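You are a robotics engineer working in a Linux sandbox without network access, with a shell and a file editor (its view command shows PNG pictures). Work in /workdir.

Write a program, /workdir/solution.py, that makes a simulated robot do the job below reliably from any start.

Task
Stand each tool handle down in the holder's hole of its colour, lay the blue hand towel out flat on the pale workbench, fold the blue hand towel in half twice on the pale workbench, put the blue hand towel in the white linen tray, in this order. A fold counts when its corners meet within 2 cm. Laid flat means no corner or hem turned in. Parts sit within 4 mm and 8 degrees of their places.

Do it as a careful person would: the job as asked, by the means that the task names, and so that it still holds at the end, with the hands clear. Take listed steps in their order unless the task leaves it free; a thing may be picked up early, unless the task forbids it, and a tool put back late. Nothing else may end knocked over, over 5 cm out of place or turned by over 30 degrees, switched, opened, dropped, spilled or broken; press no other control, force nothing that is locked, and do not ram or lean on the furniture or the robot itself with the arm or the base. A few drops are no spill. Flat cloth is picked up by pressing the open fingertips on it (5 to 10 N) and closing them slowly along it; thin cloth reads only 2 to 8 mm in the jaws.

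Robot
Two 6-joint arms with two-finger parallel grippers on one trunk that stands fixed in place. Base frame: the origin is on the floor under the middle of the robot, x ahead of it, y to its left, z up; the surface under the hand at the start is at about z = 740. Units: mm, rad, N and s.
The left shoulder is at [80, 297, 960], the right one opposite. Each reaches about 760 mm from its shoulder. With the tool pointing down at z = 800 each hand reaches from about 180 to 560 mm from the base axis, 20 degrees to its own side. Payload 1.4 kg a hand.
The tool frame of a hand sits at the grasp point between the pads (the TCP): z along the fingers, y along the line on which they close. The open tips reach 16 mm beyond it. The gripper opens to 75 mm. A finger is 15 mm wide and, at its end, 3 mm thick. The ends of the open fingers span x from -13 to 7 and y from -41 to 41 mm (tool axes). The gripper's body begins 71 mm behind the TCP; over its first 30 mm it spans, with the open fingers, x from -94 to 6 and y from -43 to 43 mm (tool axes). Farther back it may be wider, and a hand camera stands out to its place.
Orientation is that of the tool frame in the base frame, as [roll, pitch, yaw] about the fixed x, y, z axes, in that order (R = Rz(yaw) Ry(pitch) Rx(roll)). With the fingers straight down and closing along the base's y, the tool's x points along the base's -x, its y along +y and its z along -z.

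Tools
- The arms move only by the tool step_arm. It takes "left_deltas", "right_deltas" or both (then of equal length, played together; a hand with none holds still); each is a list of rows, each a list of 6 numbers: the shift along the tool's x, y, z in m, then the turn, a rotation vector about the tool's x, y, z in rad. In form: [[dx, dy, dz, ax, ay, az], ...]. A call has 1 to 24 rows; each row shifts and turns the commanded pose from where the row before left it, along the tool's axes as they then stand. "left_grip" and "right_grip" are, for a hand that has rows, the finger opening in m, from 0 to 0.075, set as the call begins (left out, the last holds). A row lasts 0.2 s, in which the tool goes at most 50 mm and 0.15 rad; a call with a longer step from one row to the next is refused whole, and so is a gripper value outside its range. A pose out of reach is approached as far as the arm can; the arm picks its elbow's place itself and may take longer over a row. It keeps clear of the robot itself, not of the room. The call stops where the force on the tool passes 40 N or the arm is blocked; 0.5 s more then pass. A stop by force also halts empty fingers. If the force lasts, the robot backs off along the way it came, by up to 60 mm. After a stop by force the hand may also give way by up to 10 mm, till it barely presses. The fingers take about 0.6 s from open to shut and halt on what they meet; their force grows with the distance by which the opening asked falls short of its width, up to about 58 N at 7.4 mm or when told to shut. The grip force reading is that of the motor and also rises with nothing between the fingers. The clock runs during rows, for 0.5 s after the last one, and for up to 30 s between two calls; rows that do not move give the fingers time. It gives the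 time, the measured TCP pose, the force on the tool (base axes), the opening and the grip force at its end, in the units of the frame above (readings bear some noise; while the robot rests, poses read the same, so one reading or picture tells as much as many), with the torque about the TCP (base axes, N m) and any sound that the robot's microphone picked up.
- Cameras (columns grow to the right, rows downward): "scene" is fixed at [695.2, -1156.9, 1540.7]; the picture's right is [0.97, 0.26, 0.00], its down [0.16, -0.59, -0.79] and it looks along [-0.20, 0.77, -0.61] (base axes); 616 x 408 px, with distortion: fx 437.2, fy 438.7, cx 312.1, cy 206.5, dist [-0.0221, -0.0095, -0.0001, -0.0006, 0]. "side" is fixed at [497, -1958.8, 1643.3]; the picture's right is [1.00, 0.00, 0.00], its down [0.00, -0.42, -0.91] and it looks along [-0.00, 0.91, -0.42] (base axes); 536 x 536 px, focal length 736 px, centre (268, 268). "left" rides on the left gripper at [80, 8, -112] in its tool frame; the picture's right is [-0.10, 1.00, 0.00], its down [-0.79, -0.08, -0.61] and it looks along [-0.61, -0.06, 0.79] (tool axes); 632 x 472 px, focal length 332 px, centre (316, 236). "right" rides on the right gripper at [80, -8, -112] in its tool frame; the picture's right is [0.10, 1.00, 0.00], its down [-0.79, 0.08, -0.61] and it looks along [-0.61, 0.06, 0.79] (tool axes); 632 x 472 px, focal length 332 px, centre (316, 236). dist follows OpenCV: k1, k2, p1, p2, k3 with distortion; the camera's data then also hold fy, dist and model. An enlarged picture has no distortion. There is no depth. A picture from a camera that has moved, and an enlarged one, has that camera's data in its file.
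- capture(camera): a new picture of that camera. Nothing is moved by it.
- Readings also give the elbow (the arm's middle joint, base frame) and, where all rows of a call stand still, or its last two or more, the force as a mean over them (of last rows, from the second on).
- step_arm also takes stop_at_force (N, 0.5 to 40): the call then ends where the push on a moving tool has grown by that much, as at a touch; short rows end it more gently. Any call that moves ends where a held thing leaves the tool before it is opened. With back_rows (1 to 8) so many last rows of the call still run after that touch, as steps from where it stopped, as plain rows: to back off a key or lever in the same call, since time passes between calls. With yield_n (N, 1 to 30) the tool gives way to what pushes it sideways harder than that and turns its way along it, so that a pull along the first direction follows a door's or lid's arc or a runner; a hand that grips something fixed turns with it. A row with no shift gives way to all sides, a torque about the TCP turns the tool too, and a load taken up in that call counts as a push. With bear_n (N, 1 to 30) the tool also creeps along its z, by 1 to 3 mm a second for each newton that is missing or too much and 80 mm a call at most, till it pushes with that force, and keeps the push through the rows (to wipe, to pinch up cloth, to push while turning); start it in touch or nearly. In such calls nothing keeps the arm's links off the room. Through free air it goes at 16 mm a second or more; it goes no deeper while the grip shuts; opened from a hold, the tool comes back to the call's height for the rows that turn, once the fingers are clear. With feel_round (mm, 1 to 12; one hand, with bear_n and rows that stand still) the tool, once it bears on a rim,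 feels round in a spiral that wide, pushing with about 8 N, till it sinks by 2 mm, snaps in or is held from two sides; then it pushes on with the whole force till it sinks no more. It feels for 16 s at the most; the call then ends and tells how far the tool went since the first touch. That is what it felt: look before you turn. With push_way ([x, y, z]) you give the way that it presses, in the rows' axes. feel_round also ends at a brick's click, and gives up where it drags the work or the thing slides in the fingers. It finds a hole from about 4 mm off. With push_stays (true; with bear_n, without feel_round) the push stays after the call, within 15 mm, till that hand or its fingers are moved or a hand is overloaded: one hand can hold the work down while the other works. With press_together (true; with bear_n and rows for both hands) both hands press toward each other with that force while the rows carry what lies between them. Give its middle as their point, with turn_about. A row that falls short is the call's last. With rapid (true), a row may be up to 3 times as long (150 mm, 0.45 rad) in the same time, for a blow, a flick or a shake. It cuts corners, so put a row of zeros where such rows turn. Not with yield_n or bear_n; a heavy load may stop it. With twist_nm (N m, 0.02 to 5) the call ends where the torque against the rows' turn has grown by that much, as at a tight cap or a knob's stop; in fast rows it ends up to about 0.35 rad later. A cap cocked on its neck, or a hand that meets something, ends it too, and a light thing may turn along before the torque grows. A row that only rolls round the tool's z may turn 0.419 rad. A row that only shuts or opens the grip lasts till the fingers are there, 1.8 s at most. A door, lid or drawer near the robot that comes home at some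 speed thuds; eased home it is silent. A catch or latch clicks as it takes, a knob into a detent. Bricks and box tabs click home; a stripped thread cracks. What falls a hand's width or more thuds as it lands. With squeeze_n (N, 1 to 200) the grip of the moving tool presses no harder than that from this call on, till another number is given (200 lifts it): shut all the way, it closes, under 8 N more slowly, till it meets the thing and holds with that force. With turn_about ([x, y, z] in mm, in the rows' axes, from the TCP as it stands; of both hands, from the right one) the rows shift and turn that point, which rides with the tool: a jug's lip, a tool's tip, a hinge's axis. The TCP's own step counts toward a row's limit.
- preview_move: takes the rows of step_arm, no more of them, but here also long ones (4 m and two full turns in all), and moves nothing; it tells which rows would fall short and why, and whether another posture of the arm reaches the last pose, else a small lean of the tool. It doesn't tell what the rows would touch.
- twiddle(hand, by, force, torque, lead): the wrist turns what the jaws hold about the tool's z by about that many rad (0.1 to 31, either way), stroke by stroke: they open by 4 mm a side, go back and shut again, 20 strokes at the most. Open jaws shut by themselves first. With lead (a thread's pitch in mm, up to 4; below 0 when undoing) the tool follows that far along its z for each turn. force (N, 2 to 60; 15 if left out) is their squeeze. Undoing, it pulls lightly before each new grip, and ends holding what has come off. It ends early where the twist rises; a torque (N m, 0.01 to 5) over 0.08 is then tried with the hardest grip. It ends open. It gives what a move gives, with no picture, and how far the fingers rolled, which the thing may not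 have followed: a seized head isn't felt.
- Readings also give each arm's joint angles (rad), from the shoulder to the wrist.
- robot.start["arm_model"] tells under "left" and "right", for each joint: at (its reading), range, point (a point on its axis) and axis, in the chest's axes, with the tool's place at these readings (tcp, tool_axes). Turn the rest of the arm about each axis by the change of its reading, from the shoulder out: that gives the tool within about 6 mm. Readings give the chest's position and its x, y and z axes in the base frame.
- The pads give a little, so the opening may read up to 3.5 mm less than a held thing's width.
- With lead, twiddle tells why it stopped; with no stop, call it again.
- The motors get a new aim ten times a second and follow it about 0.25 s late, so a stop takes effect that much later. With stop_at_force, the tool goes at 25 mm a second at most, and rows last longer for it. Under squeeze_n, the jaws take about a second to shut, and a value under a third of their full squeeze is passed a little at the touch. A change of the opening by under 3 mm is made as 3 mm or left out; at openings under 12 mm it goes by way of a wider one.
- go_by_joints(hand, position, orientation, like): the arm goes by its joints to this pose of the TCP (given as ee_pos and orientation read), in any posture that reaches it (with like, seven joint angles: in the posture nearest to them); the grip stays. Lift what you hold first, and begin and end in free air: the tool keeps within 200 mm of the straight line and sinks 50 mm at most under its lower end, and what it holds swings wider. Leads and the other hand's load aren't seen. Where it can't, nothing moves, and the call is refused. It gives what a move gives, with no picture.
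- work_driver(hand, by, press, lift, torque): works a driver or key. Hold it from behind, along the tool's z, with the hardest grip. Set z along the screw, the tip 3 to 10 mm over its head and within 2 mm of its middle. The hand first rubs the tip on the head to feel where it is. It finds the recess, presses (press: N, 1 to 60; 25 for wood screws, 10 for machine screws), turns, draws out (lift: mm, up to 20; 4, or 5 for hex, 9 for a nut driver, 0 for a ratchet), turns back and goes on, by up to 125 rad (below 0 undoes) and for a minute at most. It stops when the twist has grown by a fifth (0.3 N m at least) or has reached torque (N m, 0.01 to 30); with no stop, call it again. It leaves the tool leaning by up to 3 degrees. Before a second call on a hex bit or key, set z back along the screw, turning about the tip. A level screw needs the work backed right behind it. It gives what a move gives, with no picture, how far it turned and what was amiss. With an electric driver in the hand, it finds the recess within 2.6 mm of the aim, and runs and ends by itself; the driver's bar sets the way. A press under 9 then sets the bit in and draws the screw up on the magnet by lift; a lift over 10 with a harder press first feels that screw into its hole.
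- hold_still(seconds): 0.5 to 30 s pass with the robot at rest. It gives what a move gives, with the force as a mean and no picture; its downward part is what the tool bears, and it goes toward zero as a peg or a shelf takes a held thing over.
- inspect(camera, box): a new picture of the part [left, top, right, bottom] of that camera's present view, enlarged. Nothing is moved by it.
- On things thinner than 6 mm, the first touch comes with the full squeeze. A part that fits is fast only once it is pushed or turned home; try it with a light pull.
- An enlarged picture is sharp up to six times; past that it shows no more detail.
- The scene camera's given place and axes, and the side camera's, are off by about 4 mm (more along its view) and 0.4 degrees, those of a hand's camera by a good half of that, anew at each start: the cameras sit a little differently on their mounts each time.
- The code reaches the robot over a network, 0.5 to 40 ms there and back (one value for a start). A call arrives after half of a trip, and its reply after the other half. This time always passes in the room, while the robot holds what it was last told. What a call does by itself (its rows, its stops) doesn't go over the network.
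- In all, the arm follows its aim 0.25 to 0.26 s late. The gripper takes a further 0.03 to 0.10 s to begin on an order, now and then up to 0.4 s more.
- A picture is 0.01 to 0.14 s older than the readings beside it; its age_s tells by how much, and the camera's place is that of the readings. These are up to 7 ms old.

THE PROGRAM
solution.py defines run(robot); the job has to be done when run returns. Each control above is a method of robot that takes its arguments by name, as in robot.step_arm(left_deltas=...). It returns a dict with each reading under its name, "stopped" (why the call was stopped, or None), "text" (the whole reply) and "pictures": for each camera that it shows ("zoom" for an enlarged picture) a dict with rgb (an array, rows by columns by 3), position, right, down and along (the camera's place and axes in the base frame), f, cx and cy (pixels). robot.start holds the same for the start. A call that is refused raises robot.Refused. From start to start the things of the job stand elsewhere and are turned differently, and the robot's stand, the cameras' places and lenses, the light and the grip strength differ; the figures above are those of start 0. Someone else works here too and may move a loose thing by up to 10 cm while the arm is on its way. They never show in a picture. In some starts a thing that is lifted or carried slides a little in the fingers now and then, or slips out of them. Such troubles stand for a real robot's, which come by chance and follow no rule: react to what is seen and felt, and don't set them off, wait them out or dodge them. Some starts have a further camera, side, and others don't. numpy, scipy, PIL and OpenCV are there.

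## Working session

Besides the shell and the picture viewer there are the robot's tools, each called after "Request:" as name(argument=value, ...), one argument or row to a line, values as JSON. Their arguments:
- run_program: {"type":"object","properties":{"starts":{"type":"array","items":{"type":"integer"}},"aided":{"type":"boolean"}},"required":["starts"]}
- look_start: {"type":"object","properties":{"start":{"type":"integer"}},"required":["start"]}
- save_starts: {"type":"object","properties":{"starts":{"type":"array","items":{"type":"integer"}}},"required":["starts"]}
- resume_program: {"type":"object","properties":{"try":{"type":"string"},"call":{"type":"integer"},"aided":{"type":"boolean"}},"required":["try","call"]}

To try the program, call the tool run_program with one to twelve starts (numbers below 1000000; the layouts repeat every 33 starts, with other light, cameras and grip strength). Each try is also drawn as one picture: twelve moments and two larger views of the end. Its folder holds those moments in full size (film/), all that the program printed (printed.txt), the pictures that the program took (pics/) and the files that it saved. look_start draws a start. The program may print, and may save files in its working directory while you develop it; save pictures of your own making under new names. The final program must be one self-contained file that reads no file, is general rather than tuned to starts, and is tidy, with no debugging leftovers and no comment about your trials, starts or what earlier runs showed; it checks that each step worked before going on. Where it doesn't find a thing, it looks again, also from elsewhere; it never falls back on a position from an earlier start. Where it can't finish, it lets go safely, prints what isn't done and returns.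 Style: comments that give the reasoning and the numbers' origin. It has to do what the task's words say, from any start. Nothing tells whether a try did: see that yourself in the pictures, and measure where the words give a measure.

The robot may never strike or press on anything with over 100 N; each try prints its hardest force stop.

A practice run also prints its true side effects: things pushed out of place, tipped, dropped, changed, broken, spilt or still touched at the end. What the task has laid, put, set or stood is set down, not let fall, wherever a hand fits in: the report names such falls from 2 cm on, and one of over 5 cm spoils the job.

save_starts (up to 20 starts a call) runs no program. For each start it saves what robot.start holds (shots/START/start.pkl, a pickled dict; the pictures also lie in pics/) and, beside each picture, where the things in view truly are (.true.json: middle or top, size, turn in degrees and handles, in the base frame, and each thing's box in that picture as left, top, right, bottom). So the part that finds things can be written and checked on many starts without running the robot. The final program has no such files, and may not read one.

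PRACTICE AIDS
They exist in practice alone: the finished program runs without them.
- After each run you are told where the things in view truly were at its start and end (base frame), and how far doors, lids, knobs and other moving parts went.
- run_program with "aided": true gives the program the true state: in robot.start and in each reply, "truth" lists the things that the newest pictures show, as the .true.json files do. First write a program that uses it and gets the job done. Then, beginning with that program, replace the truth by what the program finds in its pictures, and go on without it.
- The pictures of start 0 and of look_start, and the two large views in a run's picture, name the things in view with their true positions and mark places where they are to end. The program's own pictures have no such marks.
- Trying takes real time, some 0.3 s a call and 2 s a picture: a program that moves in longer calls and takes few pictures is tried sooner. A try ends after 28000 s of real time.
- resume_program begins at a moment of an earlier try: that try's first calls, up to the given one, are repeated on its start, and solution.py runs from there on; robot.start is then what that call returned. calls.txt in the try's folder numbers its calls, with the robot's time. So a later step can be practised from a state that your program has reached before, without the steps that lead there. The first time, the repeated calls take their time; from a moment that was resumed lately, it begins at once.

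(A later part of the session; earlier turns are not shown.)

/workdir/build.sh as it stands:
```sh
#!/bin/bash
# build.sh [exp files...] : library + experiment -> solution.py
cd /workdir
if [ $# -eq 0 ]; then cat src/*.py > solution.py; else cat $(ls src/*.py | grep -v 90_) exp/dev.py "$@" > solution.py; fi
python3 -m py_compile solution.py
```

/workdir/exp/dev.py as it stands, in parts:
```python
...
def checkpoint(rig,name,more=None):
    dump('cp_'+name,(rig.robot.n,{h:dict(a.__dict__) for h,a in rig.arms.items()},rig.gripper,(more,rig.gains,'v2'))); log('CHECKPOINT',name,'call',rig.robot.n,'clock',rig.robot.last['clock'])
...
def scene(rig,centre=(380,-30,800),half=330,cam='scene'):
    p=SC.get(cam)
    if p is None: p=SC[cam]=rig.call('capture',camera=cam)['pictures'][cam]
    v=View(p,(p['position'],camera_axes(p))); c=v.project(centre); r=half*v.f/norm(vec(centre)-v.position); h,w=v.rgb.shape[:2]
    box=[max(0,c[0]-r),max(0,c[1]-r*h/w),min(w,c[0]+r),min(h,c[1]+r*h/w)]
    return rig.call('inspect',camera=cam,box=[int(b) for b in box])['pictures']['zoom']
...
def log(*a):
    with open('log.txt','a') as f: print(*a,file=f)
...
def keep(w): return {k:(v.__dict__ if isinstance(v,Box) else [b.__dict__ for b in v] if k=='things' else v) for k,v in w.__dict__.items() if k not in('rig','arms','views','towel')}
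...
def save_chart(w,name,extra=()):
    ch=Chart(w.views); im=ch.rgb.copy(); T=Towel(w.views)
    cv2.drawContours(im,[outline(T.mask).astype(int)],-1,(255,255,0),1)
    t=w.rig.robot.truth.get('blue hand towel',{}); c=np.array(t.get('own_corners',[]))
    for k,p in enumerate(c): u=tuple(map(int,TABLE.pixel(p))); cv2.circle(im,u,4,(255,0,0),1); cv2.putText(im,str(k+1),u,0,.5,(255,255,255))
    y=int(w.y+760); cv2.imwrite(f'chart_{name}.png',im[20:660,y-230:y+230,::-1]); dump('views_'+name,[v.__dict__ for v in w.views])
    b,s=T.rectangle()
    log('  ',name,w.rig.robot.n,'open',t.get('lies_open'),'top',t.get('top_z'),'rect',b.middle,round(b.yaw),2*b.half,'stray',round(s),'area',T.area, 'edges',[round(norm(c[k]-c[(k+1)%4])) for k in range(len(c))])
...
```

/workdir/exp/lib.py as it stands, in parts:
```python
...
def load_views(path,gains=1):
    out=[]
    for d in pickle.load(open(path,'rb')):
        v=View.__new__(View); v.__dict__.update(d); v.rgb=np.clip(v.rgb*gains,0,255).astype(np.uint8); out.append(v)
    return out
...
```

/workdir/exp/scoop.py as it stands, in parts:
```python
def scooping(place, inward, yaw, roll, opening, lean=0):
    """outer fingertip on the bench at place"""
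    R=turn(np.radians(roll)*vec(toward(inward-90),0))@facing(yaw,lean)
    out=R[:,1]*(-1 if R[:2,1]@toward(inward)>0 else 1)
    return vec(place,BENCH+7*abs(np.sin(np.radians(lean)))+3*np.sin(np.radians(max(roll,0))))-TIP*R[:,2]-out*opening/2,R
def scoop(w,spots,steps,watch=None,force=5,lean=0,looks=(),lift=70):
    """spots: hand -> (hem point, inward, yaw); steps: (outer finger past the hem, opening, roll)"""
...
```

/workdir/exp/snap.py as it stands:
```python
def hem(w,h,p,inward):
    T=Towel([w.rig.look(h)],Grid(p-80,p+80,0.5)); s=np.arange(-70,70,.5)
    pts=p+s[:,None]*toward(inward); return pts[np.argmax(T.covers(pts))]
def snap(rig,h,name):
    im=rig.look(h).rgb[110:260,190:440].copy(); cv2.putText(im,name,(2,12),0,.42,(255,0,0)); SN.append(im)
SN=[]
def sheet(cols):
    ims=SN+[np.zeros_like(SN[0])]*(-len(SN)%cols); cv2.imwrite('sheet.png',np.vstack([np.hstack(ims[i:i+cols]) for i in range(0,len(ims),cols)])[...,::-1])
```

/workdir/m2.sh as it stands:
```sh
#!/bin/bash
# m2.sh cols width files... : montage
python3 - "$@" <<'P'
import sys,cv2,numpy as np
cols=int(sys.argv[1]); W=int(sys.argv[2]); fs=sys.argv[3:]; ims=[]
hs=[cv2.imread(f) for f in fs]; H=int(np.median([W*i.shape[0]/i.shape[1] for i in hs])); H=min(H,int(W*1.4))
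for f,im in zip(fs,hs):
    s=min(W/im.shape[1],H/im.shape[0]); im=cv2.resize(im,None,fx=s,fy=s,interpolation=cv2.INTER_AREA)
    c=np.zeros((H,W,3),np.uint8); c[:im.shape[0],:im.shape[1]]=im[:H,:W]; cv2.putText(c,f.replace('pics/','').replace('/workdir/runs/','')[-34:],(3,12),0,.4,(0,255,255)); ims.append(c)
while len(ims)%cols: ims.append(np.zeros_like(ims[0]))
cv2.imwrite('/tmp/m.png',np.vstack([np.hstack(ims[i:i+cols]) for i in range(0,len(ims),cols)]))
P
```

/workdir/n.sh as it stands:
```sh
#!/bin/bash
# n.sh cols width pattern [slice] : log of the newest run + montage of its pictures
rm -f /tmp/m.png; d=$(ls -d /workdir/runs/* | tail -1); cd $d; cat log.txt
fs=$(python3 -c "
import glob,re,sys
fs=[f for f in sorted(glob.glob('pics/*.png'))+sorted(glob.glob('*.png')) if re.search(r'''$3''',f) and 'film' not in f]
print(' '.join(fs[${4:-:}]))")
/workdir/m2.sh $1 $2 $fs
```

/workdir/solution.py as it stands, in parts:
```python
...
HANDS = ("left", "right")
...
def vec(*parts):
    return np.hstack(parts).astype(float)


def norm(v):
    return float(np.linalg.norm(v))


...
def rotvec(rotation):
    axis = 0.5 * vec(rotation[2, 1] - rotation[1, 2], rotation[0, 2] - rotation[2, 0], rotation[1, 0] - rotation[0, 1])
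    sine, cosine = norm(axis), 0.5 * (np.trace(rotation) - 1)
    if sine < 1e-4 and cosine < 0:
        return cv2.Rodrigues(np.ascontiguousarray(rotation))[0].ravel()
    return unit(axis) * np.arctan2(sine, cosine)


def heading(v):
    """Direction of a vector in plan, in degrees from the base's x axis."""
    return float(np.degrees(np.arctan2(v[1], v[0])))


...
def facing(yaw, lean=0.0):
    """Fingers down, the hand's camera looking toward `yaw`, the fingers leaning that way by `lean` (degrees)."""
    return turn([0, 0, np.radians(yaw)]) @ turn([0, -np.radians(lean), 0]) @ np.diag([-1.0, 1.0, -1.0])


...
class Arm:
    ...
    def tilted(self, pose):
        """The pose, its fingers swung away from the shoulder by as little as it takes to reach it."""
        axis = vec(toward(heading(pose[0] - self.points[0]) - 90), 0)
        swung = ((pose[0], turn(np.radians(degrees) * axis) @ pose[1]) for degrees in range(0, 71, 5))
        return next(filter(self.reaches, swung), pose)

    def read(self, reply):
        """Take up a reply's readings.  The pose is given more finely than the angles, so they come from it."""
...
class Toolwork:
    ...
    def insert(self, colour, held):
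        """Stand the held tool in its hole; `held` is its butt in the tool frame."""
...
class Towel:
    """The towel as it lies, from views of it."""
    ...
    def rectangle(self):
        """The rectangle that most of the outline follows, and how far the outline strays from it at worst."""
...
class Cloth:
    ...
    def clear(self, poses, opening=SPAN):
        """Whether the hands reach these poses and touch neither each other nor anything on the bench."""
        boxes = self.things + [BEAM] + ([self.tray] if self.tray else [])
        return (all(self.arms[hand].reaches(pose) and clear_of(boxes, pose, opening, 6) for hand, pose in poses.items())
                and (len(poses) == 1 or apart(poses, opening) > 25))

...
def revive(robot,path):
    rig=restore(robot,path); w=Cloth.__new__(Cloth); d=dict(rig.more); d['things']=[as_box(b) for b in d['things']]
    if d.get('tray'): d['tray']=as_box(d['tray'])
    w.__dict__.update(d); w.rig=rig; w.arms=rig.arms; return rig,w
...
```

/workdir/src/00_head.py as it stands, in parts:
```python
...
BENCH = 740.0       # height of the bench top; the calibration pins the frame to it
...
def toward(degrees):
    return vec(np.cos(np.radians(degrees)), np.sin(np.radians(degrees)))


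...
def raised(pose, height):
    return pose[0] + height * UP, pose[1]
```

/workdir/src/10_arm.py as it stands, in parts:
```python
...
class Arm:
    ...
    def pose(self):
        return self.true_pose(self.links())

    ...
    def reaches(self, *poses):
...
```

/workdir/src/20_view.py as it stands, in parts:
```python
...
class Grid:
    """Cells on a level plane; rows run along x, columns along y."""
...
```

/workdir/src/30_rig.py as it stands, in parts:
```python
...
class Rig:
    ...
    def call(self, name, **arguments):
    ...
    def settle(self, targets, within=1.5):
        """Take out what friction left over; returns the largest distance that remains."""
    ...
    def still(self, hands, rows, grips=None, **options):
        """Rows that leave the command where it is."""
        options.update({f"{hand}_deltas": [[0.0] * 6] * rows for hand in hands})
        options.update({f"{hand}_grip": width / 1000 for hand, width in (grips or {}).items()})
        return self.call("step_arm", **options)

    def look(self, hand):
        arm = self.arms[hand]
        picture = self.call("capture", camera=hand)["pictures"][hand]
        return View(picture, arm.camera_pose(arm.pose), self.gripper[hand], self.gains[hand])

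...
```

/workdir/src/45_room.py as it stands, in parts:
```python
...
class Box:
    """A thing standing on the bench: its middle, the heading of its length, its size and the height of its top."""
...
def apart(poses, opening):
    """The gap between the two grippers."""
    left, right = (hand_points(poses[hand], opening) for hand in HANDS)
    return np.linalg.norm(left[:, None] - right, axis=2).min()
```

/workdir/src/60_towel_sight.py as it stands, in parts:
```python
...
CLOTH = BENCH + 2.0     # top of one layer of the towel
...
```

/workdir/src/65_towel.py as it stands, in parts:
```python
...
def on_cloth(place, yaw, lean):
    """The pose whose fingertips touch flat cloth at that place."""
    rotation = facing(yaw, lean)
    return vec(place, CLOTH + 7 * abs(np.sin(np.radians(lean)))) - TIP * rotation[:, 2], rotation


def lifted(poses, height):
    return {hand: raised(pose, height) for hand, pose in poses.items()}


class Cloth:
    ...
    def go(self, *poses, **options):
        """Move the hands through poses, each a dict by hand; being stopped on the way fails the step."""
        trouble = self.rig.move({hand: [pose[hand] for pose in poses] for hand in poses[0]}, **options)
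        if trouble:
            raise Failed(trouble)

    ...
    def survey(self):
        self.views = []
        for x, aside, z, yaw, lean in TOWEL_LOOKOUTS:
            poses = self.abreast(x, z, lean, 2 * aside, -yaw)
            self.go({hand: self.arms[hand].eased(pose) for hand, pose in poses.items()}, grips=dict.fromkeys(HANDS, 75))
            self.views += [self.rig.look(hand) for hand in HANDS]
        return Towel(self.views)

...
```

View /tmp/m.png

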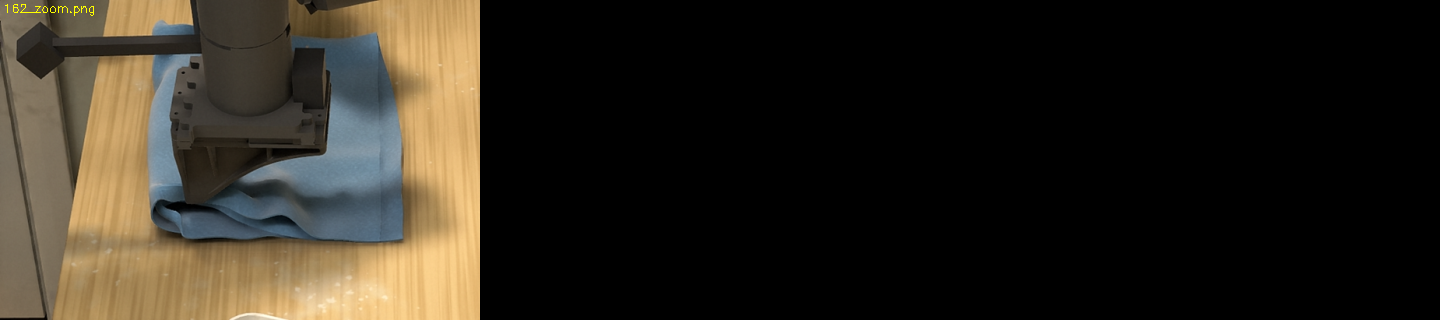

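```bash
cd /workdir; cat exp/lib.py; cat > exp/off.py <<'E'
import sys; sys.path.insert(0,'/workdir')
from solution import *
class Fake:
    Refused=Exception; start={}
def fake(path): return revive(Fake(),path)
E
cat > exp/t28.py <<'E'
def plan_classic(w,b,way_sign,inset=(22,15)):
    way=way_sign*b.axes[0]; out=[]
    side=b.axes[1] if b.axes[1][1]>0 else -b.axes[1]
    starts={'left':b.middle-b.half[0]*way+(b.half[1]-inset[0])*side,'right':b.middle-b.half[0]*way-(b.half[1]-inset[1])*side}
    i=heading(way)
    for fl,fr,ll,lr in itertools.product((90,-90),(90,-90),(0,12,-12,24,-24,36),(0,12,-12,24,-24,36)):
        att={'left':(i+fl,ll),'right':(i+fr,lr)}
        P={h:scooping(starts[h]-6*way,i,att[h][0],3.5,56,att[h][1]) for h in HANDS}
        if not w.clear(P,56): continue
        path=[{h:w.arms[h].tilted((vec(starts[h]+s*way,z),facing(*att[h]))) for h in HANDS} for s,z in ((50,800),(146,865),(250,772))]
        if all(w.clear(p) for p in path):
            tilt=max(np.degrees(norm(rotvec(p[h][1].T@P[h][1]))) for p in path for h in HANDS)
            out.append((abs(ll)+abs(lr)+tilt,att,round(tilt)))
    return starts,sorted(out,key=lambda o:o[0])
E
./build.sh exp/snap.py exp/scoop.py exp/t28.py; python3 - <<'E'
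exec(open('/workdir/exp/off.py').read())
rig,w=fake('034_start198/cp_f1'); b=Towel(load_views('034_start198/views_f1')).rectangle()[0]
print(b.middle,b.yaw,b.half,w.edge,w.limit)
for s in (1,-1):
    st,o=plan_classic(w,b,s); print(s,st); [print('  ',x) for x in o[:4]]
E
```

```text
import glob,pickle,sys,time
for f in sorted(glob.glob('/workdir/src/*.py')): exec(compile(open(f).read(),f,'exec'))
exec(open('/workdir/exp/dev.py').read())
np.set_printoptions(precision=1,suppress=True,linewidth=200)
def show(ims,cols=3,out='/tmp/m.png'):
    ims=[np.dstack([i]*3) if i.ndim==2 else i for i in ims]; ims=[(i*255 if i.dtype==bool else i).astype(np.uint8) for i in ims]
    h=max(i.shape[0] for i in ims); w=max(i.shape[1] for i in ims); M=np.zeros((h*((len(ims)+cols-1)//cols),w*cols,3),np.uint8)
    for k,i in enumerate(ims): M[h*(k//cols):h*(k//cols)+i.shape[0],w*(k%cols):w*(k%cols)+i.shape[1]]=i
    if M.shape[1]>1900: M=cv2.resize(M,None,fx=1900/M.shape[1],fy=1900/M.shape[1],interpolation=cv2.INTER_AREA)
    cv2.imwrite(out,M[...,::-1])
def load_views(path,gains=1):
    out=[]
    for d in pickle.load(open(path,'rb')):
        v=View.__new__(View); v.__dict__.update(d); v.rgb=np.clip(v.rgb*gains,0,255).astype(np.uint8); out.append(v)
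    return out
import json
def rig_of(path):
    n,arms,gr,more=pickle.load(open('/workdir/runs/'+path+'.pkl','rb')); out={}
    for h,d in arms.items(): a=Arm.__new__(Arm); a.__dict__.update(d); out[h]=a
    return out,gr,more[1]
def pic_view(f,arms,gr,gains,hand=None):
    """a saved picture as a calibrated View (links from the nominal camera pose)"""
    d=json.load(open(f[:-4]+'.json')); d['rgb']=cv2.imread(f)[...,::-1]; zoom='zoom' in f
    hand=hand or ('left' if 'left' in f else 'right'); a=arms[hand]
    R=camera_axes(d)@a.mount[1].T; R=turn(rotvec(R)); p=vec(d['position'])-R@a.mount[0]
    q=a.invert((p,R),vec(0.4,0.4,1.6,1.0,1.57,0.2))
    return View(d,a.camera_pose(a.true_pose(q+a.bend(q))),None if zoom else gr[hand],gains[hand])
[417.6 -74.6] 43.99123643446123 [147.2 116.8] 217.5 129.09368812000002
1 {'left': array([ 245.9, -108.7]), 'right': array([ 382.4, -250.1])}
-1 {'left': array([457.7,  95.8]), 'right': array([594.2, -45.6])}
```

```bash
cd /workdir; python3 - <<'E'
exec(open('/workdir/exp/off.py').read())
rig,w=fake('034_start198/cp_f1'); b=Towel(load_views('034_start198/views_f1')).rectangle()[0]
side=b.axes[1]
for h,sg in (('left',1),('right',-1)):
  for e in (-1,1):
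    p=b.middle+e*b.half[0]*b.axes[0]+sg*(b.half[1]-18)*side
    print(h,p)
    for yaw in (134,-46,44,-136):
        print('   yaw',yaw,[l for l in range(-40,46,5) if w.clear({h:on_cloth(p,yaw,l)},56)], 'reach',[l for l in range(-40,46,5) if w.arms[h].reaches(on_cloth(p,yaw,l))][::3])
for yl,yr in ((-90,90),(90,90),(90,-90),(0,0)):
    print(yl,yr,[(a,c,round(apart({'left':on_cloth(vec(400,98),yl,a),'right':on_cloth(vec(400,-98),yr,c)},56))) for a,c in ((0,0),(12,12),(20,20),(-12,-12),(-20,-20),(-15,15),(-25,25),(0,25))])
E
```

```text
left [ 243.1 -105.8]
   yaw 134 [] reach []
   yaw -46 [-10, -5] reach [-10, 5, 20, 35]
   yaw 44 [-40, -35, -30, -25, -20, -15, -10, -5] reach [-40, -25, -10, 5, 20]
   yaw -136 [20, 25, 30, 35, 40, 45] reach [-30, -15, 0, 15, 30, 45]
left [454.9  98.7]
   yaw 134 [] reach []
   yaw -46 [-10, -5, 0, 5, 10, 15, 20, 25, 30, 35, 40, 45] reach [-10, 5, 20, 35]
   yaw 44 [0, 5, 10, 15, 20, 25, 30, 35, 40, 45] reach [-35, -20, -5, 10, 25, 40]
   yaw -136 [-40, -35, -30, -25, -20, -15, -10, -5, 0, 5, 10, 15] reach [-40, -25, -10, 5]
right [ 380.3 -247.9]
   yaw 134 [-40, -35, -30, -25, -20, -15, -10, -5] reach [-40, -25, -10]
   yaw -46 [15, 20, 25, 30, 35, 40, 45] reach [-40, -25, -10, 5, 20, 35]
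   yaw 44 [-35, -30, -25, -20, -15, -10, -5, 0, 5, 10, 15, 20, 25, 30, 35, 40] reach [-35, -20, -5, 10, 25, 40]
   yaw -136 [] reach []
right [592.1 -43.5]
   yaw 134 [] reach []
   yaw -46 [] reach []
   yaw 44 [30, 35, 40, 45] reach [30, 45]
   yaw -136 [] reach []
-90 90 [(0, 0, 8), (12, 12, 37), (20, 20, 61), (-12, -12, 2), (-20, -20, 0), (-15, 15, 4), (-25, 25, 1), (0, 25, 43)]
90 90 [(0, 0, 20), (12, 12, 21), (20, 20, 20), (-12, -12, 17), (-20, -20, 19), (-15, 15, 71), (-25, 25, 119), (0, 25, 41)]
90 -90 [(0, 0, 10), (12, 12, 28), (20, 20, 22), (-12, -12, 24), (-20, -20, 72), (-15, 15, 25), (-25, 25, 56), (0, 25, 23)]
0 0 [(0, 0, 90), (12, 12, 90), (20, 20, 90), (-12, -12, 90), (-20, -20, 90), (-15, 15, 90), (-25, 25, 92), (0, 25, 90)]
```

```bash
cd /workdir; ls runs/044_start198 runs/044_start198/pics | head -60; cat runs/044_start198/log.txt
```

```text
runs/044_start198:
calls.txt
chart_f2.png
cp_f2.pkl
film
film.png
log.txt
pics
printed.txt
solution.py
views_f2.pkl

runs/044_start198/pics:
132_right.json
132_right.png
147_left.json
147_left.png
148_right.json
148_right.png
161_right.json
161_right.png
166_left.json
166_left.png
167_scene.json
167_scene.png
168_zoom.json
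168_zoom.png
170_left.json
170_left.png
171_zoom.json
171_zoom.png
175_left.json
175_left.png
176_right.json
176_right.png
179_left.json
179_left.png
180_right.json
180_right.png
182_left.json
182_left.png
183_right.json
183_right.png
[417.6 -74.6] 43.99123643446123 [147.2 116.8]
planned 0.833268404006958 [[([347.0, -1.0, 759.0], -46, 12), ([489.0, -148.0, 759.0], 134, 12)], [([442.0, 13.0, 933.0], -90, 12), ([442.0, -191.0, 933.0], 90, 12)], [([302.0, 13.0, 764.0], -90, 12), ([302.0, -191.0, 764.0], 90, 12)]]
  span 75 [('left', array([ 3.9, -4.4, -1. ]), 4.8), ('right', array([1.5, 4.9, 0.8]), 10.6)]
  span 66 [('right', array([ 8.7, 10.9,  0.2]), 4.3)]
['left', 'right'] [4.6, 4.2]
   138 hang [[443.0, 13.0, 931.0], [439.0, -189.0, 928.0]] [[463, -204, 807], [429, -186, 799], [434, -186, 795], [466, -195, 789]] 0.06 top 942.0
[4.5, 4.2]
   142 down [[300.0, 14.0, 770.0], [302.0, -186.0, 770.0]] [[415, -200, 741], [387, -192, 741], [407, -195, 741], [428, -191, 741]] 0.21 top 784.0
   f2 154 open 0.27 top 773.0 rect [337.8 -86.1] 84 [231.5 151.8] stray 16 area 34863.0 edges [28, 21, 21, 17]
[[411.0, -202.0, 741.0], [385.0, -193.0, 741.0], [405.0, -198.0, 741.0], [426.0, -194.0, 742.0]]
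CHECKPOINT f2 call 154 clock 188.6
```

```bash
cd /workdir/runs/044_start198/pics; python3 -c "
import cv2,numpy as np
a=[cv2.imread(f) for f in ['175_left.png','176_right.png','179_left.png','180_right.png']]
cv2.imwrite('/tmp/m.png',np.vstack([np.hstack(a[:2]),np.hstack(a[2:])]))"
```

```text
(no output)
```

View /tmp/m.png

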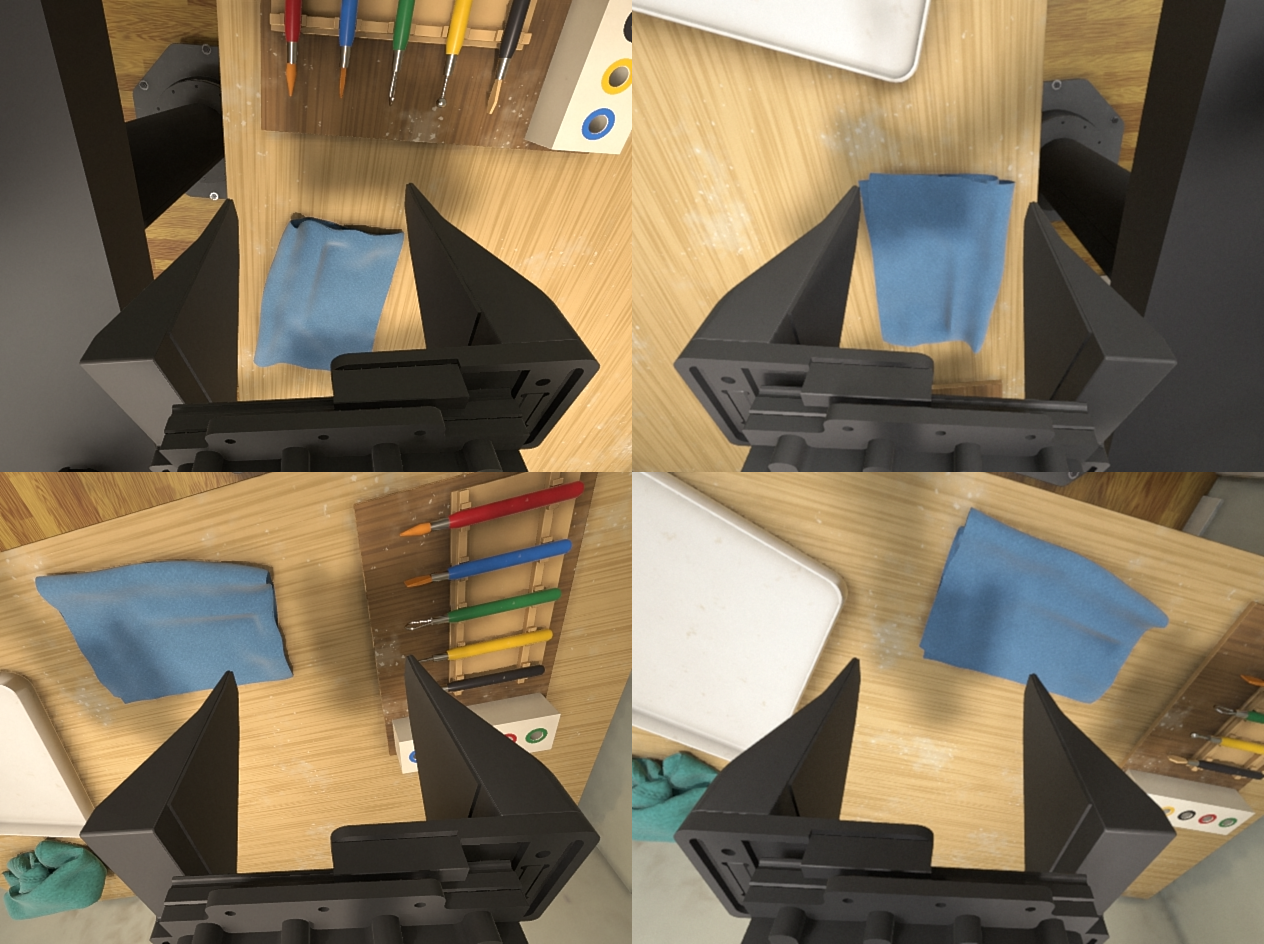

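```bash
cd /workdir; cat >> exp/dev.py <<'E'
def stack(rig,msg='',h='right'):
    rig.look(h); c=np.array(rig.robot.truth['blue hand towel']['own_corners']); log('  ',rig.robot.n,msg,c.astype(int).tolist(),'spread',round(max(norm(a-b) for a in c for b in c)),'top',rig.robot.truth['blue hand towel']['top_z']); return c
def on_bench(place,yaw,lean): return raised(on_cloth(place,yaw,lean),BENCH-CLOTH)
def slide(rig,P,Q,rows,force,**kw):
    d={f'{h}_deltas':[list(vec(P[h][1].T@(Q[h][0]-P[h][0])/1000/rows,rotvec(P[h][1].T@Q[h][1])/rows))]*rows for h in P}
    return rig.call('step_arm',**d,bear_n=force,**kw)
E
cat > exp/t29.py <<'E'
def main(robot):
    rig,w=revive(robot,'044_start198/cp_f2'); b=Towel(load_views('044_start198/views_f2')).rectangle()[0]
    u=-b.axes[1]; v=b.axes[0]; log(b.middle,u,v)
    def at(s): return {h:on_bench(b.middle+s*u+o*v,heading(u),15) for h,o in (('left',62),('right',-68))}
    s=b.half[1]+25; P=at(s); log(w.clear(P,66))
    w.go(lifted(P,60),grips=dict.fromkeys(HANDS,66)); w.go(lifted(P,12),speed=90); rig.settle(lifted(P,12),2); w.go(lifted(P,1),speed=50)
    rig.still(HANDS,5,bear_n=3); stack(rig,'before')
    for k in range(5):
        Q=at(s-15); slide(rig,P,Q,4,3); P=Q; s-=15
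        stack(rig,str([(rig.pose(h)[0]).round().tolist() for h in HANDS]))
    scene(rig,(360,-120,760),170)
    for a in w.arms.values(): a.command=a.q.copy()
    w.go({h:(rig.pose(h)[0]+vec(15*u,25),P[h][1]) for h in HANDS},speed=60); w.go(lifted(at(s+15),130)); stack(rig,'free'); scene(rig,(360,-120,760),170)
    T=w.survey(); save_chart(w,'sq'); checkpoint(rig,'sq',keep(w))
E
./build.sh exp/snap.py exp/scoop.py exp/t29.py
```

```text
(no output)
```

Request:
resume_program(
  try="044_start198",
  call=154,
  aided=true,
)

```text
start 198: the program ran to its end; ended at 191 s after 1 calls; force stops 0; side effects: none; picture: runs/049_start198/film.png
truly, at the start (base frame, mm): clay tool holder middle [562.0, 240.0, 771.0], turned -90.0 degrees; red round brush middle [302.0, 245.0, 767.0], turned 135.0 degrees; blue flat brush middle [347.0, 246.0, 767.0], turned 135.0 degrees; green loop tool middle [392.0, 243.0, 767.0], turned 134.0 degrees; yellow ball tool middle [437.0, 245.0, 767.0], turned 139.0 degrees; black paddle tool middle [482.0, 244.0, 767.0], turned 137.0 degrees; blue hand towel middle [421.0, -159.0, 757.0], its own corners [[488.0, -135.0, 741.0], [516.0, -221.0, 789.0], [389.0, -273.0, 741.0], [226.0, -81.0, 734.0]], 35% lying open; pale workbench top [582.0, -150.0, 740.0], turned -90.0 degrees; kit tray top [469.0, -439.0, 744.0], turned -109.0 degrees; tool rest middle [392.0, 274.0, 757.0], turned -90.0 degrees; tool board middle [437.0, 240.0, 744.0], turned -90.0 degrees
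truly, at the end (base frame, mm): clay tool holder middle [562.0, 240.0, 771.0], turned -90.0 degrees; red round brush middle [302.0, 245.0, 767.0], turned 135.0 degrees; blue flat brush middle [347.0, 246.0, 767.0], turned 135.0 degrees; green loop tool middle [392.0, 243.0, 767.0], turned 134.0 degrees; yellow ball tool middle [437.0, 245.0, 767.0], turned 139.0 degrees; black paddle tool middle [482.0, 244.0, 767.0], turned 137.0 degrees; blue hand towel middle [350.0, -79.0, 746.0], its own corners [[411.0, -202.0, 741.0], [385.0, -193.0, 741.0], [405.0, -198.0, 741.0], [426.0, -194.0, 742.0]], 27% lying open; pale workbench top [582.0, -150.0, 740.0], turned -90.0 degrees; kit tray top [469.0, -439.0, 744.0], turned -109.0 degrees; tool board middle [437.0, 240.0, 744.0], turned -90.0 degrees; white linen tray middle [469.0, -439.0, 755.0], turned -109.0 degrees; tool rest middle [392.0, 274.0, 757.0], turned -90.0 degrees
EXC Failed('stopped in row 7 (left hand): the arm was blocked (arm near the other arm); the commanded pose is now the measured one') [('main', 1523), ('go', 1204)]
```

```bash
cd /workdir; ./n.sh 3 480 '(19.|2..)_(zoom|right)' -13:-3:2
```

```text
[337.8 -86.1] [ 1.  -0.1] [0.1 1. ]
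False
   ! 155 ['stops so far: 1', 'stopped in row 7 (left hand): the arm was blocked (arm near the other arm); the commanded pose is now the measured one']
numpy/_core/fromnumeric.py:3860: RuntimeWarning: Mean of empty slice.
  return _methods._mean(a, axis=axis, dtype=dtype,
numpy/_core/_methods.py:144: RuntimeWarning: invalid value encountered in scalar divide
  ret = ret.dtype.type(ret / rcount)
Traceback (most recent call last):
  File "<stdin>", line 3, in <module>
ValueError: cannot convert float NaN to integer
```

View /tmp/m.png

```text
The path /tmp/m.png does not exist. Please provide a valid path.
```

```bash
cd /workdir; sed -i "s/(('left',62),('right',-68))/(('left',86),('right',-86))/; s/,66)/,40)/g" exp/t29.py; ./build.sh exp/snap.py exp/scoop.py exp/t29.py
```

```text
(no output)
```

Request:
resume_program(
  try="044_start198",
  call=154,
  aided=true,
)

```text
start 198: the program ran to its end; ended at 214 s after 33 calls; force stops 0; side effects: none; picture: runs/050_start198/film.png
truly, at the start (base frame, mm): clay tool holder middle [562.0, 240.0, 771.0], turned -90.0 degrees; red round brush middle [302.0, 245.0, 767.0], turned 135.0 degrees; blue flat brush middle [347.0, 246.0, 767.0], turned 135.0 degrees; green loop tool middle [392.0, 243.0, 767.0], turned 134.0 degrees; yellow ball tool middle [437.0, 245.0, 767.0], turned 139.0 degrees; black paddle tool middle [482.0, 244.0, 767.0], turned 137.0 degrees; blue hand towel middle [421.0, -159.0, 757.0], its own corners [[488.0, -135.0, 741.0], [516.0, -221.0, 789.0], [389.0, -273.0, 741.0], [226.0, -81.0, 734.0]], 35% lying open; pale workbench top [582.0, -150.0, 740.0], turned -90.0 degrees; kit tray top [469.0, -439.0, 744.0], turned -109.0 degrees; tool rest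 middle [392.0, 274.0, 757.0], turned -90.0 degrees; tool board middle [437.0, 240.0, 744.0], turned -90.0 degrees
truly, at the end (base frame, mm): clay tool holder middle [562.0, 240.0, 771.0], turned -90.0 degrees; red round brush middle [302.0, 245.0, 767.0], turned 135.0 degrees; blue flat brush middle [347.0, 246.0, 767.0], turned 135.0 degrees; green loop tool middle [392.0, 243.0, 767.0], turned 134.0 degrees; yellow ball tool middle [437.0, 245.0, 767.0], turned 139.0 degrees; black paddle tool middle [482.0, 244.0, 767.0], turned 137.0 degrees; blue hand towel middle [342.0, -79.0, 747.0], its own corners [[382.0, -199.0, 755.0], [383.0, -190.0, 741.0], [376.0, -192.0, 742.0], [397.0, -193.0, 741.0]], 25% lying open; pale workbench top [582.0, -150.0, 740.0], turned -90.0 degrees; kit tray top [469.0, -439.0, 744.0], turned -109.0 degrees; tool board middle [437.0, 240.0, 744.0], turned -90.0 degrees; tool rest middle [392.0, 274.0, 757.0], turned -90.0 degrees; white linen tray middle [469.0, -439.0, 755.0], turned -109.0 degrees
```

```bash
cd /workdir; ./n.sh 3 480 '(19.|2..)_(zoom|right)' :-3
```

```text
[337.8 -86.1] [ 1.  -0.1] [0.1 1. ]
True
   162 before [[411, -202, 741], [385, -193, 741], [405, -198, 741], [426, -194, 742]] spread 41 top 773.0
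   164 [[440.0, -12.0, 758.0], [426.0, -176.0, 759.0]] [[411, -202, 741], [385, -193, 741], [405, -198, 741], [426, -194, 742]] spread 41 top 773.0
   166 [[438.0, -13.0, 758.0], [424.0, -176.0, 759.0]] [[411, -202, 741], [385, -193, 741], [405, -198, 741], [426, -194, 742]] spread 41 top 773.0
   168 [[436.0, -14.0, 758.0], [422.0, -175.0, 759.0]] [[411, -202, 741], [385, -193, 741], [405, -198, 741], [426, -194, 742]] spread 41 top 773.0
   170 [[434.0, -14.0, 758.0], [420.0, -174.0, 759.0]] [[411, -202, 741], [385, -193, 741], [405, -198, 741], [426, -194, 742]] spread 41 top 773.0
   172 [[432.0, -15.0, 757.0], [417.0, -171.0, 758.0]] [[411, -202, 741], [385, -193, 741], [405, -198, 741], [426, -194, 742]] spread 41 top 773.0
   177 free [[382, -199, 755], [383, -190, 741], [376, -192, 742], [397, -193, 741]] spread 21 top 775.0
   sq 187 open 0.25 top 775.0 rect [327.1 -83.7] 81 [234.8 141.8] stray 11 area 33037.0 edges [17, 7, 21, 21]
CHECKPOINT sq call 187 clock 214.3
```

View /tmp/m.png

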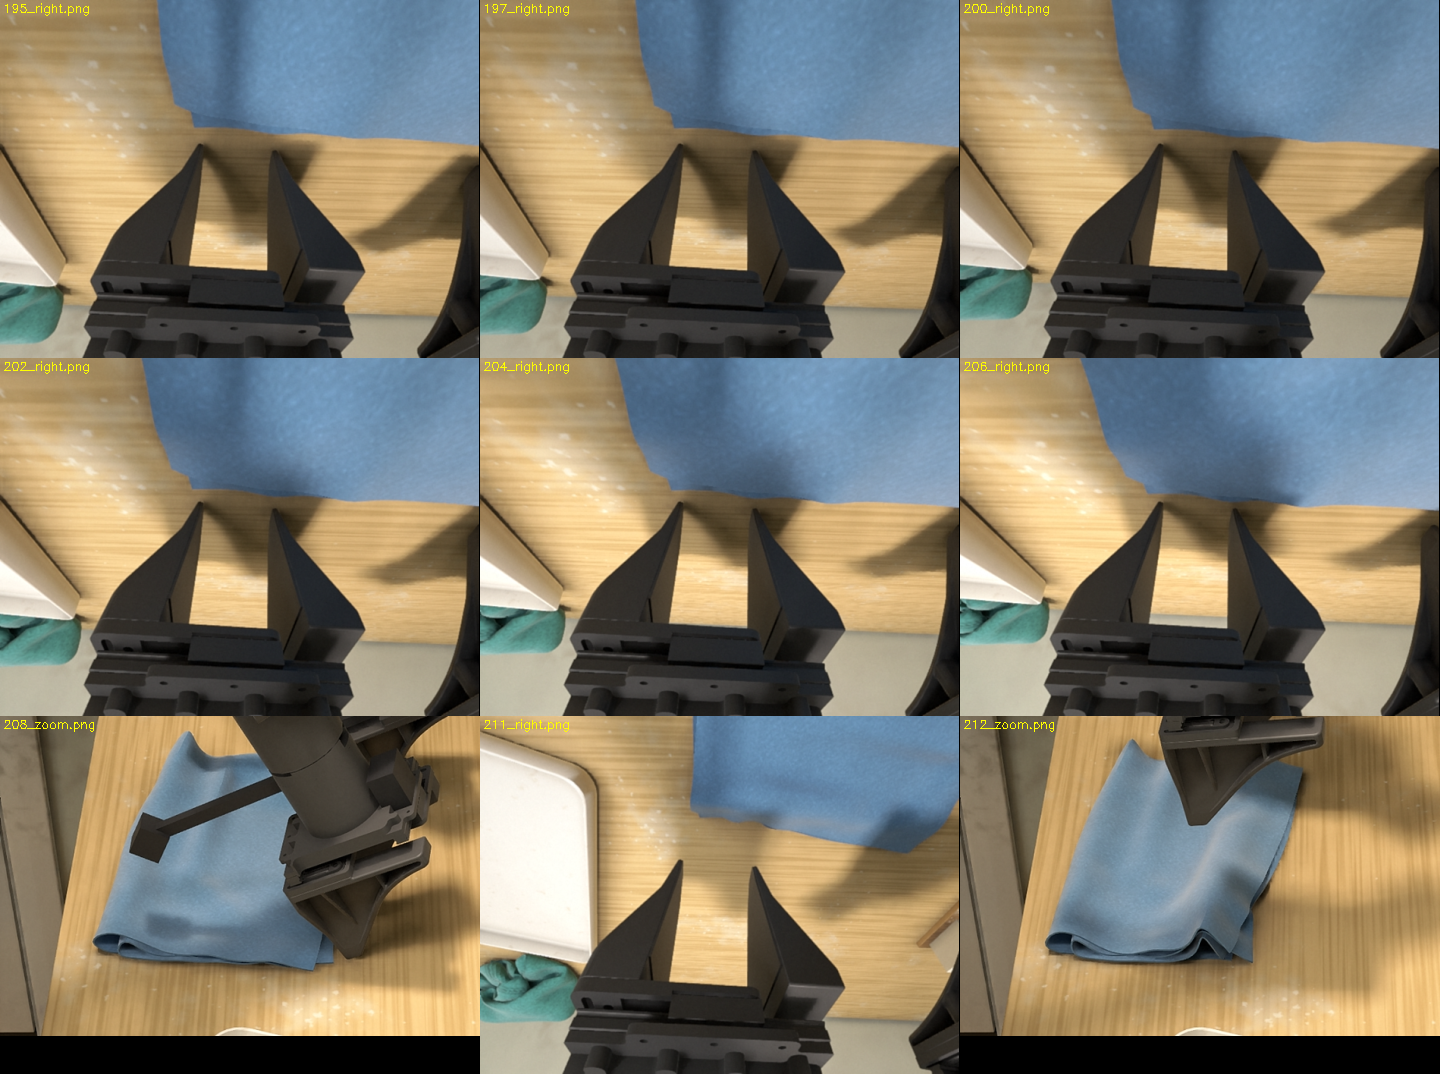

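```bash
cd /workdir; cat > /tmp/s.py <<'E'
exec(open('/workdir/exp/off.py').read())
rig,w=fake('034_start198/cp_f1')
def tilt_of(arm,pose):
    p=arm.tilted(pose); return (round(np.degrees(norm(rotvec(p[1].T@pose[1])))) if arm.reaches(p) else 99),p
for shift in (0,100):
  w2=copy.copy(w); w2.things=[Box(b.middle+vec(0,shift),b.yaw,*(2*b.half),b.top) for b in w.things]; w2.limit=w.limit+shift; w2.tray=None
  print('limit',w2.limit)
  for th in (-30,-15,0,15,30):
    for dy in (170,210):
      way=toward(th); side=toward(th+90)
      mid=vec(245+146*way[0]+118*abs(side[0]),w2.limit-dy); r=[]
      for h,sg in (('left',1),('right',-1)):
        p=mid-146*way+sg*96*side
        poses=[scooping(p-6*way,th,th-90*sg,3.5,56,18)]+[(vec(p+s*way,z),facing(th-90*sg,18)) for s,z in ((146,865),(250,772))]
        r.append([(t if w2.clear({h:q},40) else -1) for t,q in (tilt_of(w.arms[h],q) for q in poses)])
      print('  fold2',th,mid,r)
E
python3 /tmp/s.py
```

```text
limit 129.09368812000002
  fold2 -30 [430.4 -40.9] [[0, 0, 15], [0, 0, 0]]
  fold2 -30 [430.4 -80.9] [[0, 0, 20], [0, 0, 0]]
  fold2 -15 [416.6 -40.9] [[0, 0, 5], [0, 0, 0]]
  fold2 -15 [416.6 -80.9] [[0, 0, 10], [0, 0, 0]]
  fold2 0 [391.  -40.9] [[0, 0, 0], [0, 0, 0]]
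  fold2 0 [391.  -80.9] [[0, 0, 0], [0, 0, 0]]
  fold2 15 [416.6 -40.9] [[0, 0, 0], [0, 0, 0]]
  fold2 15 [416.6 -80.9] [[0, 0, 0], [0, 0, 0]]
  fold2 30 [430.4 -40.9] [[0, 0, 0], [0, 0, 15]]
  fold2 30 [430.4 -80.9] [[0, 0, 0], [0, 0, 10]]
limit 229.09368812000002
  fold2 -30 [430.4  59.1] [[0, 0, 5], [0, 0, 0]]
  fold2 -30 [430.4  19.1] [[0, 0, 10], [0, 0, 0]]
  fold2 -15 [416.6  59.1] [[0, 0, 0], [0, 0, 0]]
  fold2 -15 [416.6  19.1] [[0, 0, 0], [0, 0, 0]]
  fold2 0 [391.   59.1] [[0, 0, 0], [0, 0, 0]]
  fold2 0 [391.   19.1] [[0, 0, 0], [0, 0, 0]]
  fold2 15 [416.6  59.1] [[0, 0, 0], [0, 0, 10]]
  fold2 15 [416.6  19.1] [[0, 0, 0], [0, 0, 5]]
  fold2 30 [430.4  59.1] [[0, 0, 0], [0, 5, 25]]
  fold2 30 [430.4  19.1] [[0, 0, 0], [0, 0, 20]]
```

```bash
cd /workdir; cat > /tmp/s.py <<'E'
exec(open('/workdir/exp/off.py').read())
rig,w=fake('034_start198/cp_f1')
def tilt_of(arm,pose):
    p=arm.tilted(pose); return (round(np.degrees(norm(rotvec(p[1].T@pose[1])))) if arm.reaches(p) else 99),p
for shift,edge in ((0,225),(100,225),(0,180),(100,180)):
  w2=copy.copy(w); w2.things=[Box(b.middle+vec(0,shift),b.yaw,*(2*b.half),b.top) for b in w.things]; w2.limit=w.limit+shift; w2.tray=None
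  print('limit',w2.limit,'edge',edge); y=w2.limit-198; res=[]
  for rot,fl,fr,tr,dy in itertools.product((60,75,90,-60,-75,-90),(-90,90),(-90,90),(0,180),(170,210)):
    ll,lr={(-90,90):(5,5),(90,90):(0,0),(-90,-90):(0,0),(90,-90):(-8,-8)}[fl,fr]
    x=edge+40+237
    P={'left':on_cloth(vec(x,y+131),fl,ll),'right':on_cloth(vec(x,y-131),fr,lr)}
    t0=[tilt_of(w.arms[h],P[h])[0] for h in HANDS]
    if max(t0)>=99: continue
    way=toward(rot+tr); line=toward(rot+90)
    mid=vec(max(245,edge+15)+146*abs(line[0])+118*abs(way[0]),w2.limit-dy); r=[]
    for along,z in ((118+30,990),(40,900),(-110,765)):
        q={h:tilt_of(w.arms[h],(vec(mid+along*way+s*131*line,z),facing(f+rot,l))) for h,s,f,l in (('left',1,fl,ll),('right',-1,fr,lr))}
        ok=w2.clear({h:q[h][1] for h in HANDS})
        r.append([q[h][0] for h in HANDS]+['' if ok else 'X'])
    if all(a[2]=='' for a in r): res.append((sum(max(a[:2]) for a in r)+2*max(t0),rot,fl,fr,tr,dy,t0,[a[:2] for a in r]))
  for x in sorted(res)[:7]: print('  ',x)
E
python3 /tmp/s.py
```

```text
limit 129.09368812000002 edge 225
   (45, 60, -90, -90, 180, 210, [0, 0], [[15, 10], [0, 5], [0, 25]])
limit 229.09368812000002 edge 225
   (45, -60, 90, 90, 180, 170, [0, 0], [[5, 15], [5, 0], [25, 0]])
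   (45, -60, 90, 90, 180, 210, [0, 0], [[5, 10], [5, 0], [30, 0]])
   (95, 60, -90, -90, 0, 170, [0, 0], [[0, 65], [0, 30], [0, 0]])
limit 129.09368812000002 edge 180
   (45, 60, -90, -90, 180, 210, [0, 0], [[15, 10], [0, 5], [0, 25]])
limit 229.09368812000002 edge 180
   (45, -60, 90, 90, 180, 170, [0, 0], [[5, 15], [5, 0], [25, 0]])
   (45, -60, 90, 90, 180, 210, [0, 0], [[5, 10], [5, 0], [30, 0]])
   (95, 60, -90, -90, 0, 170, [0, 0], [[0, 65], [0, 30], [0, 0]])
```

```bash
cd /workdir; python3 - <<'E'
s=open('/tmp/s.py').read()
s=s.replace("ll,lr={(-90,90):(5,5),(90,90):(0,0),(-90,-90):(0,0),(90,-90):(-8,-8)}[fl,fr]","ll,lr={(-90,90):(5,5),(90,90):(10,-10),(-90,-90):(-10,10),(90,-90):(-8,-8)}[fl,fr]").replace("(170,210)","(170,200,230)").replace("((0,225),(100,225),(0,180),(100,180))","((0,225),(50,225),(100,225))").replace("[:7]","[:9]")
open('/tmp/s.py','w').write(s)
E
python3 /tmp/s.py
```

```text
limit 129.09368812000002 edge 225
limit 179.09368812000002 edge 225
limit 229.09368812000002 edge 225
```

```bash
cd /workdir; python3 - <<'E'
s=open('/tmp/s.py').read()
s=s.replace("(90,90):(10,-10),(-90,-90):(-10,10)","(90,90):(10,-10),(-90,-90):(-10,10)").replace("if all(a[2]=='' for a in r):","if (fl==fr and abs(rot)>70 and dy==200 and rot*fl<0): print('     ',rot,fl,tr,t0,r)\n    if all(a[2]=='' for a in r):")
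s=s.replace("if max(t0)>=99: continue","").replace("(50,225),","")
open('/tmp/s.py','w').write(s)
E
python3 /tmp/s.py; python3 - <<'E'
exec(open('/workdir/exp/off.py').read())
rig,w=fake('034_start198/cp_f1')
for h in HANDS: print(np.degrees(w.arms[h].limits).round().tolist(), np.degrees(w.arms[h].errors[:6]))
E
```

```text
limit 129.09368812000002 edge 225
      75 -90 0 [5, 0] [[5, 40, 'X'], [0, 15, 'X'], [5, 0, 'X']]
      75 -90 180 [5, 0] [[30, 5, ''], [5, 5, 'X'], [0, 20, 'X']]
      90 -90 0 [5, 0] [[0, 35, 'X'], [0, 15, 'X'], [10, 0, 'X']]
      90 -90 180 [5, 0] [[35, 10, 'X'], [5, 5, 'X'], [0, 15, 'X']]
      -75 90 0 [0, 0] [[55, 5, 'X'], [30, 0, 'X'], [0, 0, 'X']]
      -75 90 180 [0, 0] [[10, 15, 'X'], [15, 0, 'X'], [35, 0, 'X']]
      -90 90 0 [0, 0] [[55, 0, 'X'], [30, 0, 'X'], [0, 0, 'X']]
      -90 90 180 [0, 0] [[15, 15, 'X'], [15, 0, 'X'], [35, 0, 'X']]
limit 229.09368812000002 edge 225
      75 -90 0 [0, 99] [[5, 55, 'X'], [0, 25, 'X'], [0, 0, 'X']]
      75 -90 180 [0, 99] [[15, 10, 'X'], [0, 15, 'X'], [0, 35, 'X']]
      90 -90 0 [0, 99] [[0, 50, 'X'], [0, 25, 'X'], [0, 0, 'X']]
      90 -90 180 [0, 99] [[15, 15, 'X'], [0, 15, 'X'], [0, 30, 'X']]
      -75 90 0 [0, 5] [[40, 10, 'X'], [15, 0, 'X'], [0, 0, 'X']]
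      -75 90 180 [0, 5] [[5, 25, ''], [5, 0, 'X'], [20, 0, 'X']]
      -90 90 0 [0, 5] [[40, 5, 'X'], [15, 0, 'X'], [0, 0, 'X']]
      -90 90 180 [0, 5] [[5, 25, 'X'], [5, 0, 'X'], [15, 0, 'X']]
[[-148.0, 173.0], [-88.0, 118.0], [2.0, 175.0], [-88.0, 88.0], [2.0, 178.0], [-118.0, 118.0]] [ 0.5 -0.1  0.   5.  -0.6  4.4]
[[-148.0, 173.0], [-88.0, 118.0], [2.0, 175.0], [-88.0, 88.0], [2.0, 178.0], [-118.0, 118.0]] [ 0.6  0.1 -0.2  1.   2.8 -1.5]
```

```bash
cd /workdir; cat > exp/t30.py <<'E'
def corner_near(w,h,p,half=90):
    T=Towel([w.rig.look(h)],Grid(p-half,p+half,0.5)); return min(T.corners,key=lambda c:norm(c.point-p))
def main(robot):
    rig,w=revive(robot,'027_start198/cp_p1'); b=Towel(load_views('027_start198/views_1')).rectangle()[0]
    way,side=b.axes; i=b.yaw; S={'left':1,'right':-1}; lean=8
    near={h:b.middle-b.half[0]*way+S[h]*b.half[1]*side for h in HANDS}; log(near,w.edge)
    w.go({h:raised(scooping(near[h]-15*S[h]*side,i,i-90*S[h],0,40,lean),75) for h in HANDS},grips=dict.fromkeys(HANDS,75))
    cs={h:corner_near(w,h,near[h]) for h in HANDS}; log({h:(c.point,round(c.angle),round(c.flaw,1)) for h,c in cs.items()}); stack(rig,'flat')
    spots={h:(hem(w,h,cs[h].point-17*S[h]*side,i),i,i-90*S[h]) for h in HANDS}; log(spots)
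    P=scoop(w,spots,[(-6,56,3.5),(3,38,3.5),(12,20,4),(17,10,4),(22,0,4)],None,8,lean,lift=30)
    stack(rig,'held'); rig.look('left')
    def at(s,z,d={h:0 for h in HANDS}): return {h:w.arms[h].tilted((vec(spots[h][0]+s*way+d[h],z),facing(i-90*S[h],lean))) for h in HANDS}
    w.go(at(10,880),at(0,975),speed=110); c=stack(rig,'up'); scene(rig,(400,-100,850),260); checkpoint(rig,'up',keep(w))
    w.go(at(110,900),speed=110); stack(rig,'over')
    far={h:corner_near(w,h,near[h]+275*way,110) for h in HANDS}; log({h:(c.point,round(c.angle),round(c.flaw,1)) for h,c in far.items()})
    d={h:far[h].point-cs[h].point for h in HANDS}; d={h:d[h]+2*((cs[h].point-spots[h][0])@way)*way*0 for h in HANDS}
    w.go(at(-70,800,d),at(-43,772,d),speed=90); rig.settle(at(-43,768,d),2); stack(rig,'down'); rig.look('left'); scene(rig,(450,-200,780),150); checkpoint(rig,'down',keep(w))
    rig.still(HANDS,4,grips=dict.fromkeys(HANDS,50)); stack(rig,'open'); scene(rig,(450,-200,780),150)
    w.go(at(0,780,d),at(30,800,d),at(20,850,d),speed=60); stack(rig,'free'); rig.look('left'); scene(rig,(450,-200,780),150)
    T=w.survey(); save_chart(w,'f1'); checkpoint(rig,'f1',keep(w))
E
./build.sh exp/snap.py exp/scoop.py exp/t30.py
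```

```text
(no output)
```

Request:
resume_program(
  try="027_start198",
  call=70,
  aided=true,
)

```text
start 198: the program ran to its end; ended at 132 s after 51 calls; force stops 0; side effects: none; picture: runs/051_start198/film.png
truly, at the start (base frame, mm): clay tool holder middle [562.0, 240.0, 771.0], turned -90.0 degrees; red round brush middle [302.0, 245.0, 767.0], turned 135.0 degrees; blue flat brush middle [347.0, 246.0, 767.0], turned 135.0 degrees; green loop tool middle [392.0, 243.0, 767.0], turned 134.0 degrees; yellow ball tool middle [437.0, 245.0, 767.0], turned 139.0 degrees; black paddle tool middle [482.0, 244.0, 767.0], turned 137.0 degrees; blue hand towel middle [421.0, -159.0, 757.0], its own corners [[488.0, -135.0, 741.0], [516.0, -221.0, 789.0], [389.0, -273.0, 741.0], [226.0, -81.0, 734.0]], 35% lying open; pale workbench top [582.0, -150.0, 740.0], turned -90.0 degrees; kit tray top [469.0, -439.0, 744.0], turned -109.0 degrees; tool rest middle [392.0, 274.0, 757.0], turned -90.0 degrees; tool board middle [437.0, 240.0, 744.0], turned -90.0 degrees
truly, at the end (base frame, mm): clay tool holder middle [562.0, 240.0, 771.0], turned -90.0 degrees; red round brush middle [302.0, 245.0, 767.0], turned 135.0 degrees; blue flat brush middle [347.0, 246.0, 767.0], turned 135.0 degrees; green loop tool middle [392.0, 243.0, 767.0], turned 134.0 degrees; yellow ball tool middle [437.0, 245.0, 767.0], turned 139.0 degrees; black paddle tool middle [482.0, 244.0, 767.0], turned 137.0 degrees; blue hand towel middle [428.0, -54.0, 743.0], its own corners [[536.0, 94.0, 741.0], [546.0, -198.0, 741.0], [506.0, -182.0, 744.0], [497.0, 95.0, 745.0]], 49% lying open; pale workbench top [582.0, -150.0, 740.0], turned -90.0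 degrees; kit tray top [469.0, -439.0, 744.0], turned -109.0 degrees; tool board middle [437.0, 240.0, 744.0], turned -90.0 degrees; tool rest middle [392.0, 274.0, 757.0], turned -90.0 degrees; white linen tray middle [469.0, -439.0, 755.0], turned -109.0 degrees
```

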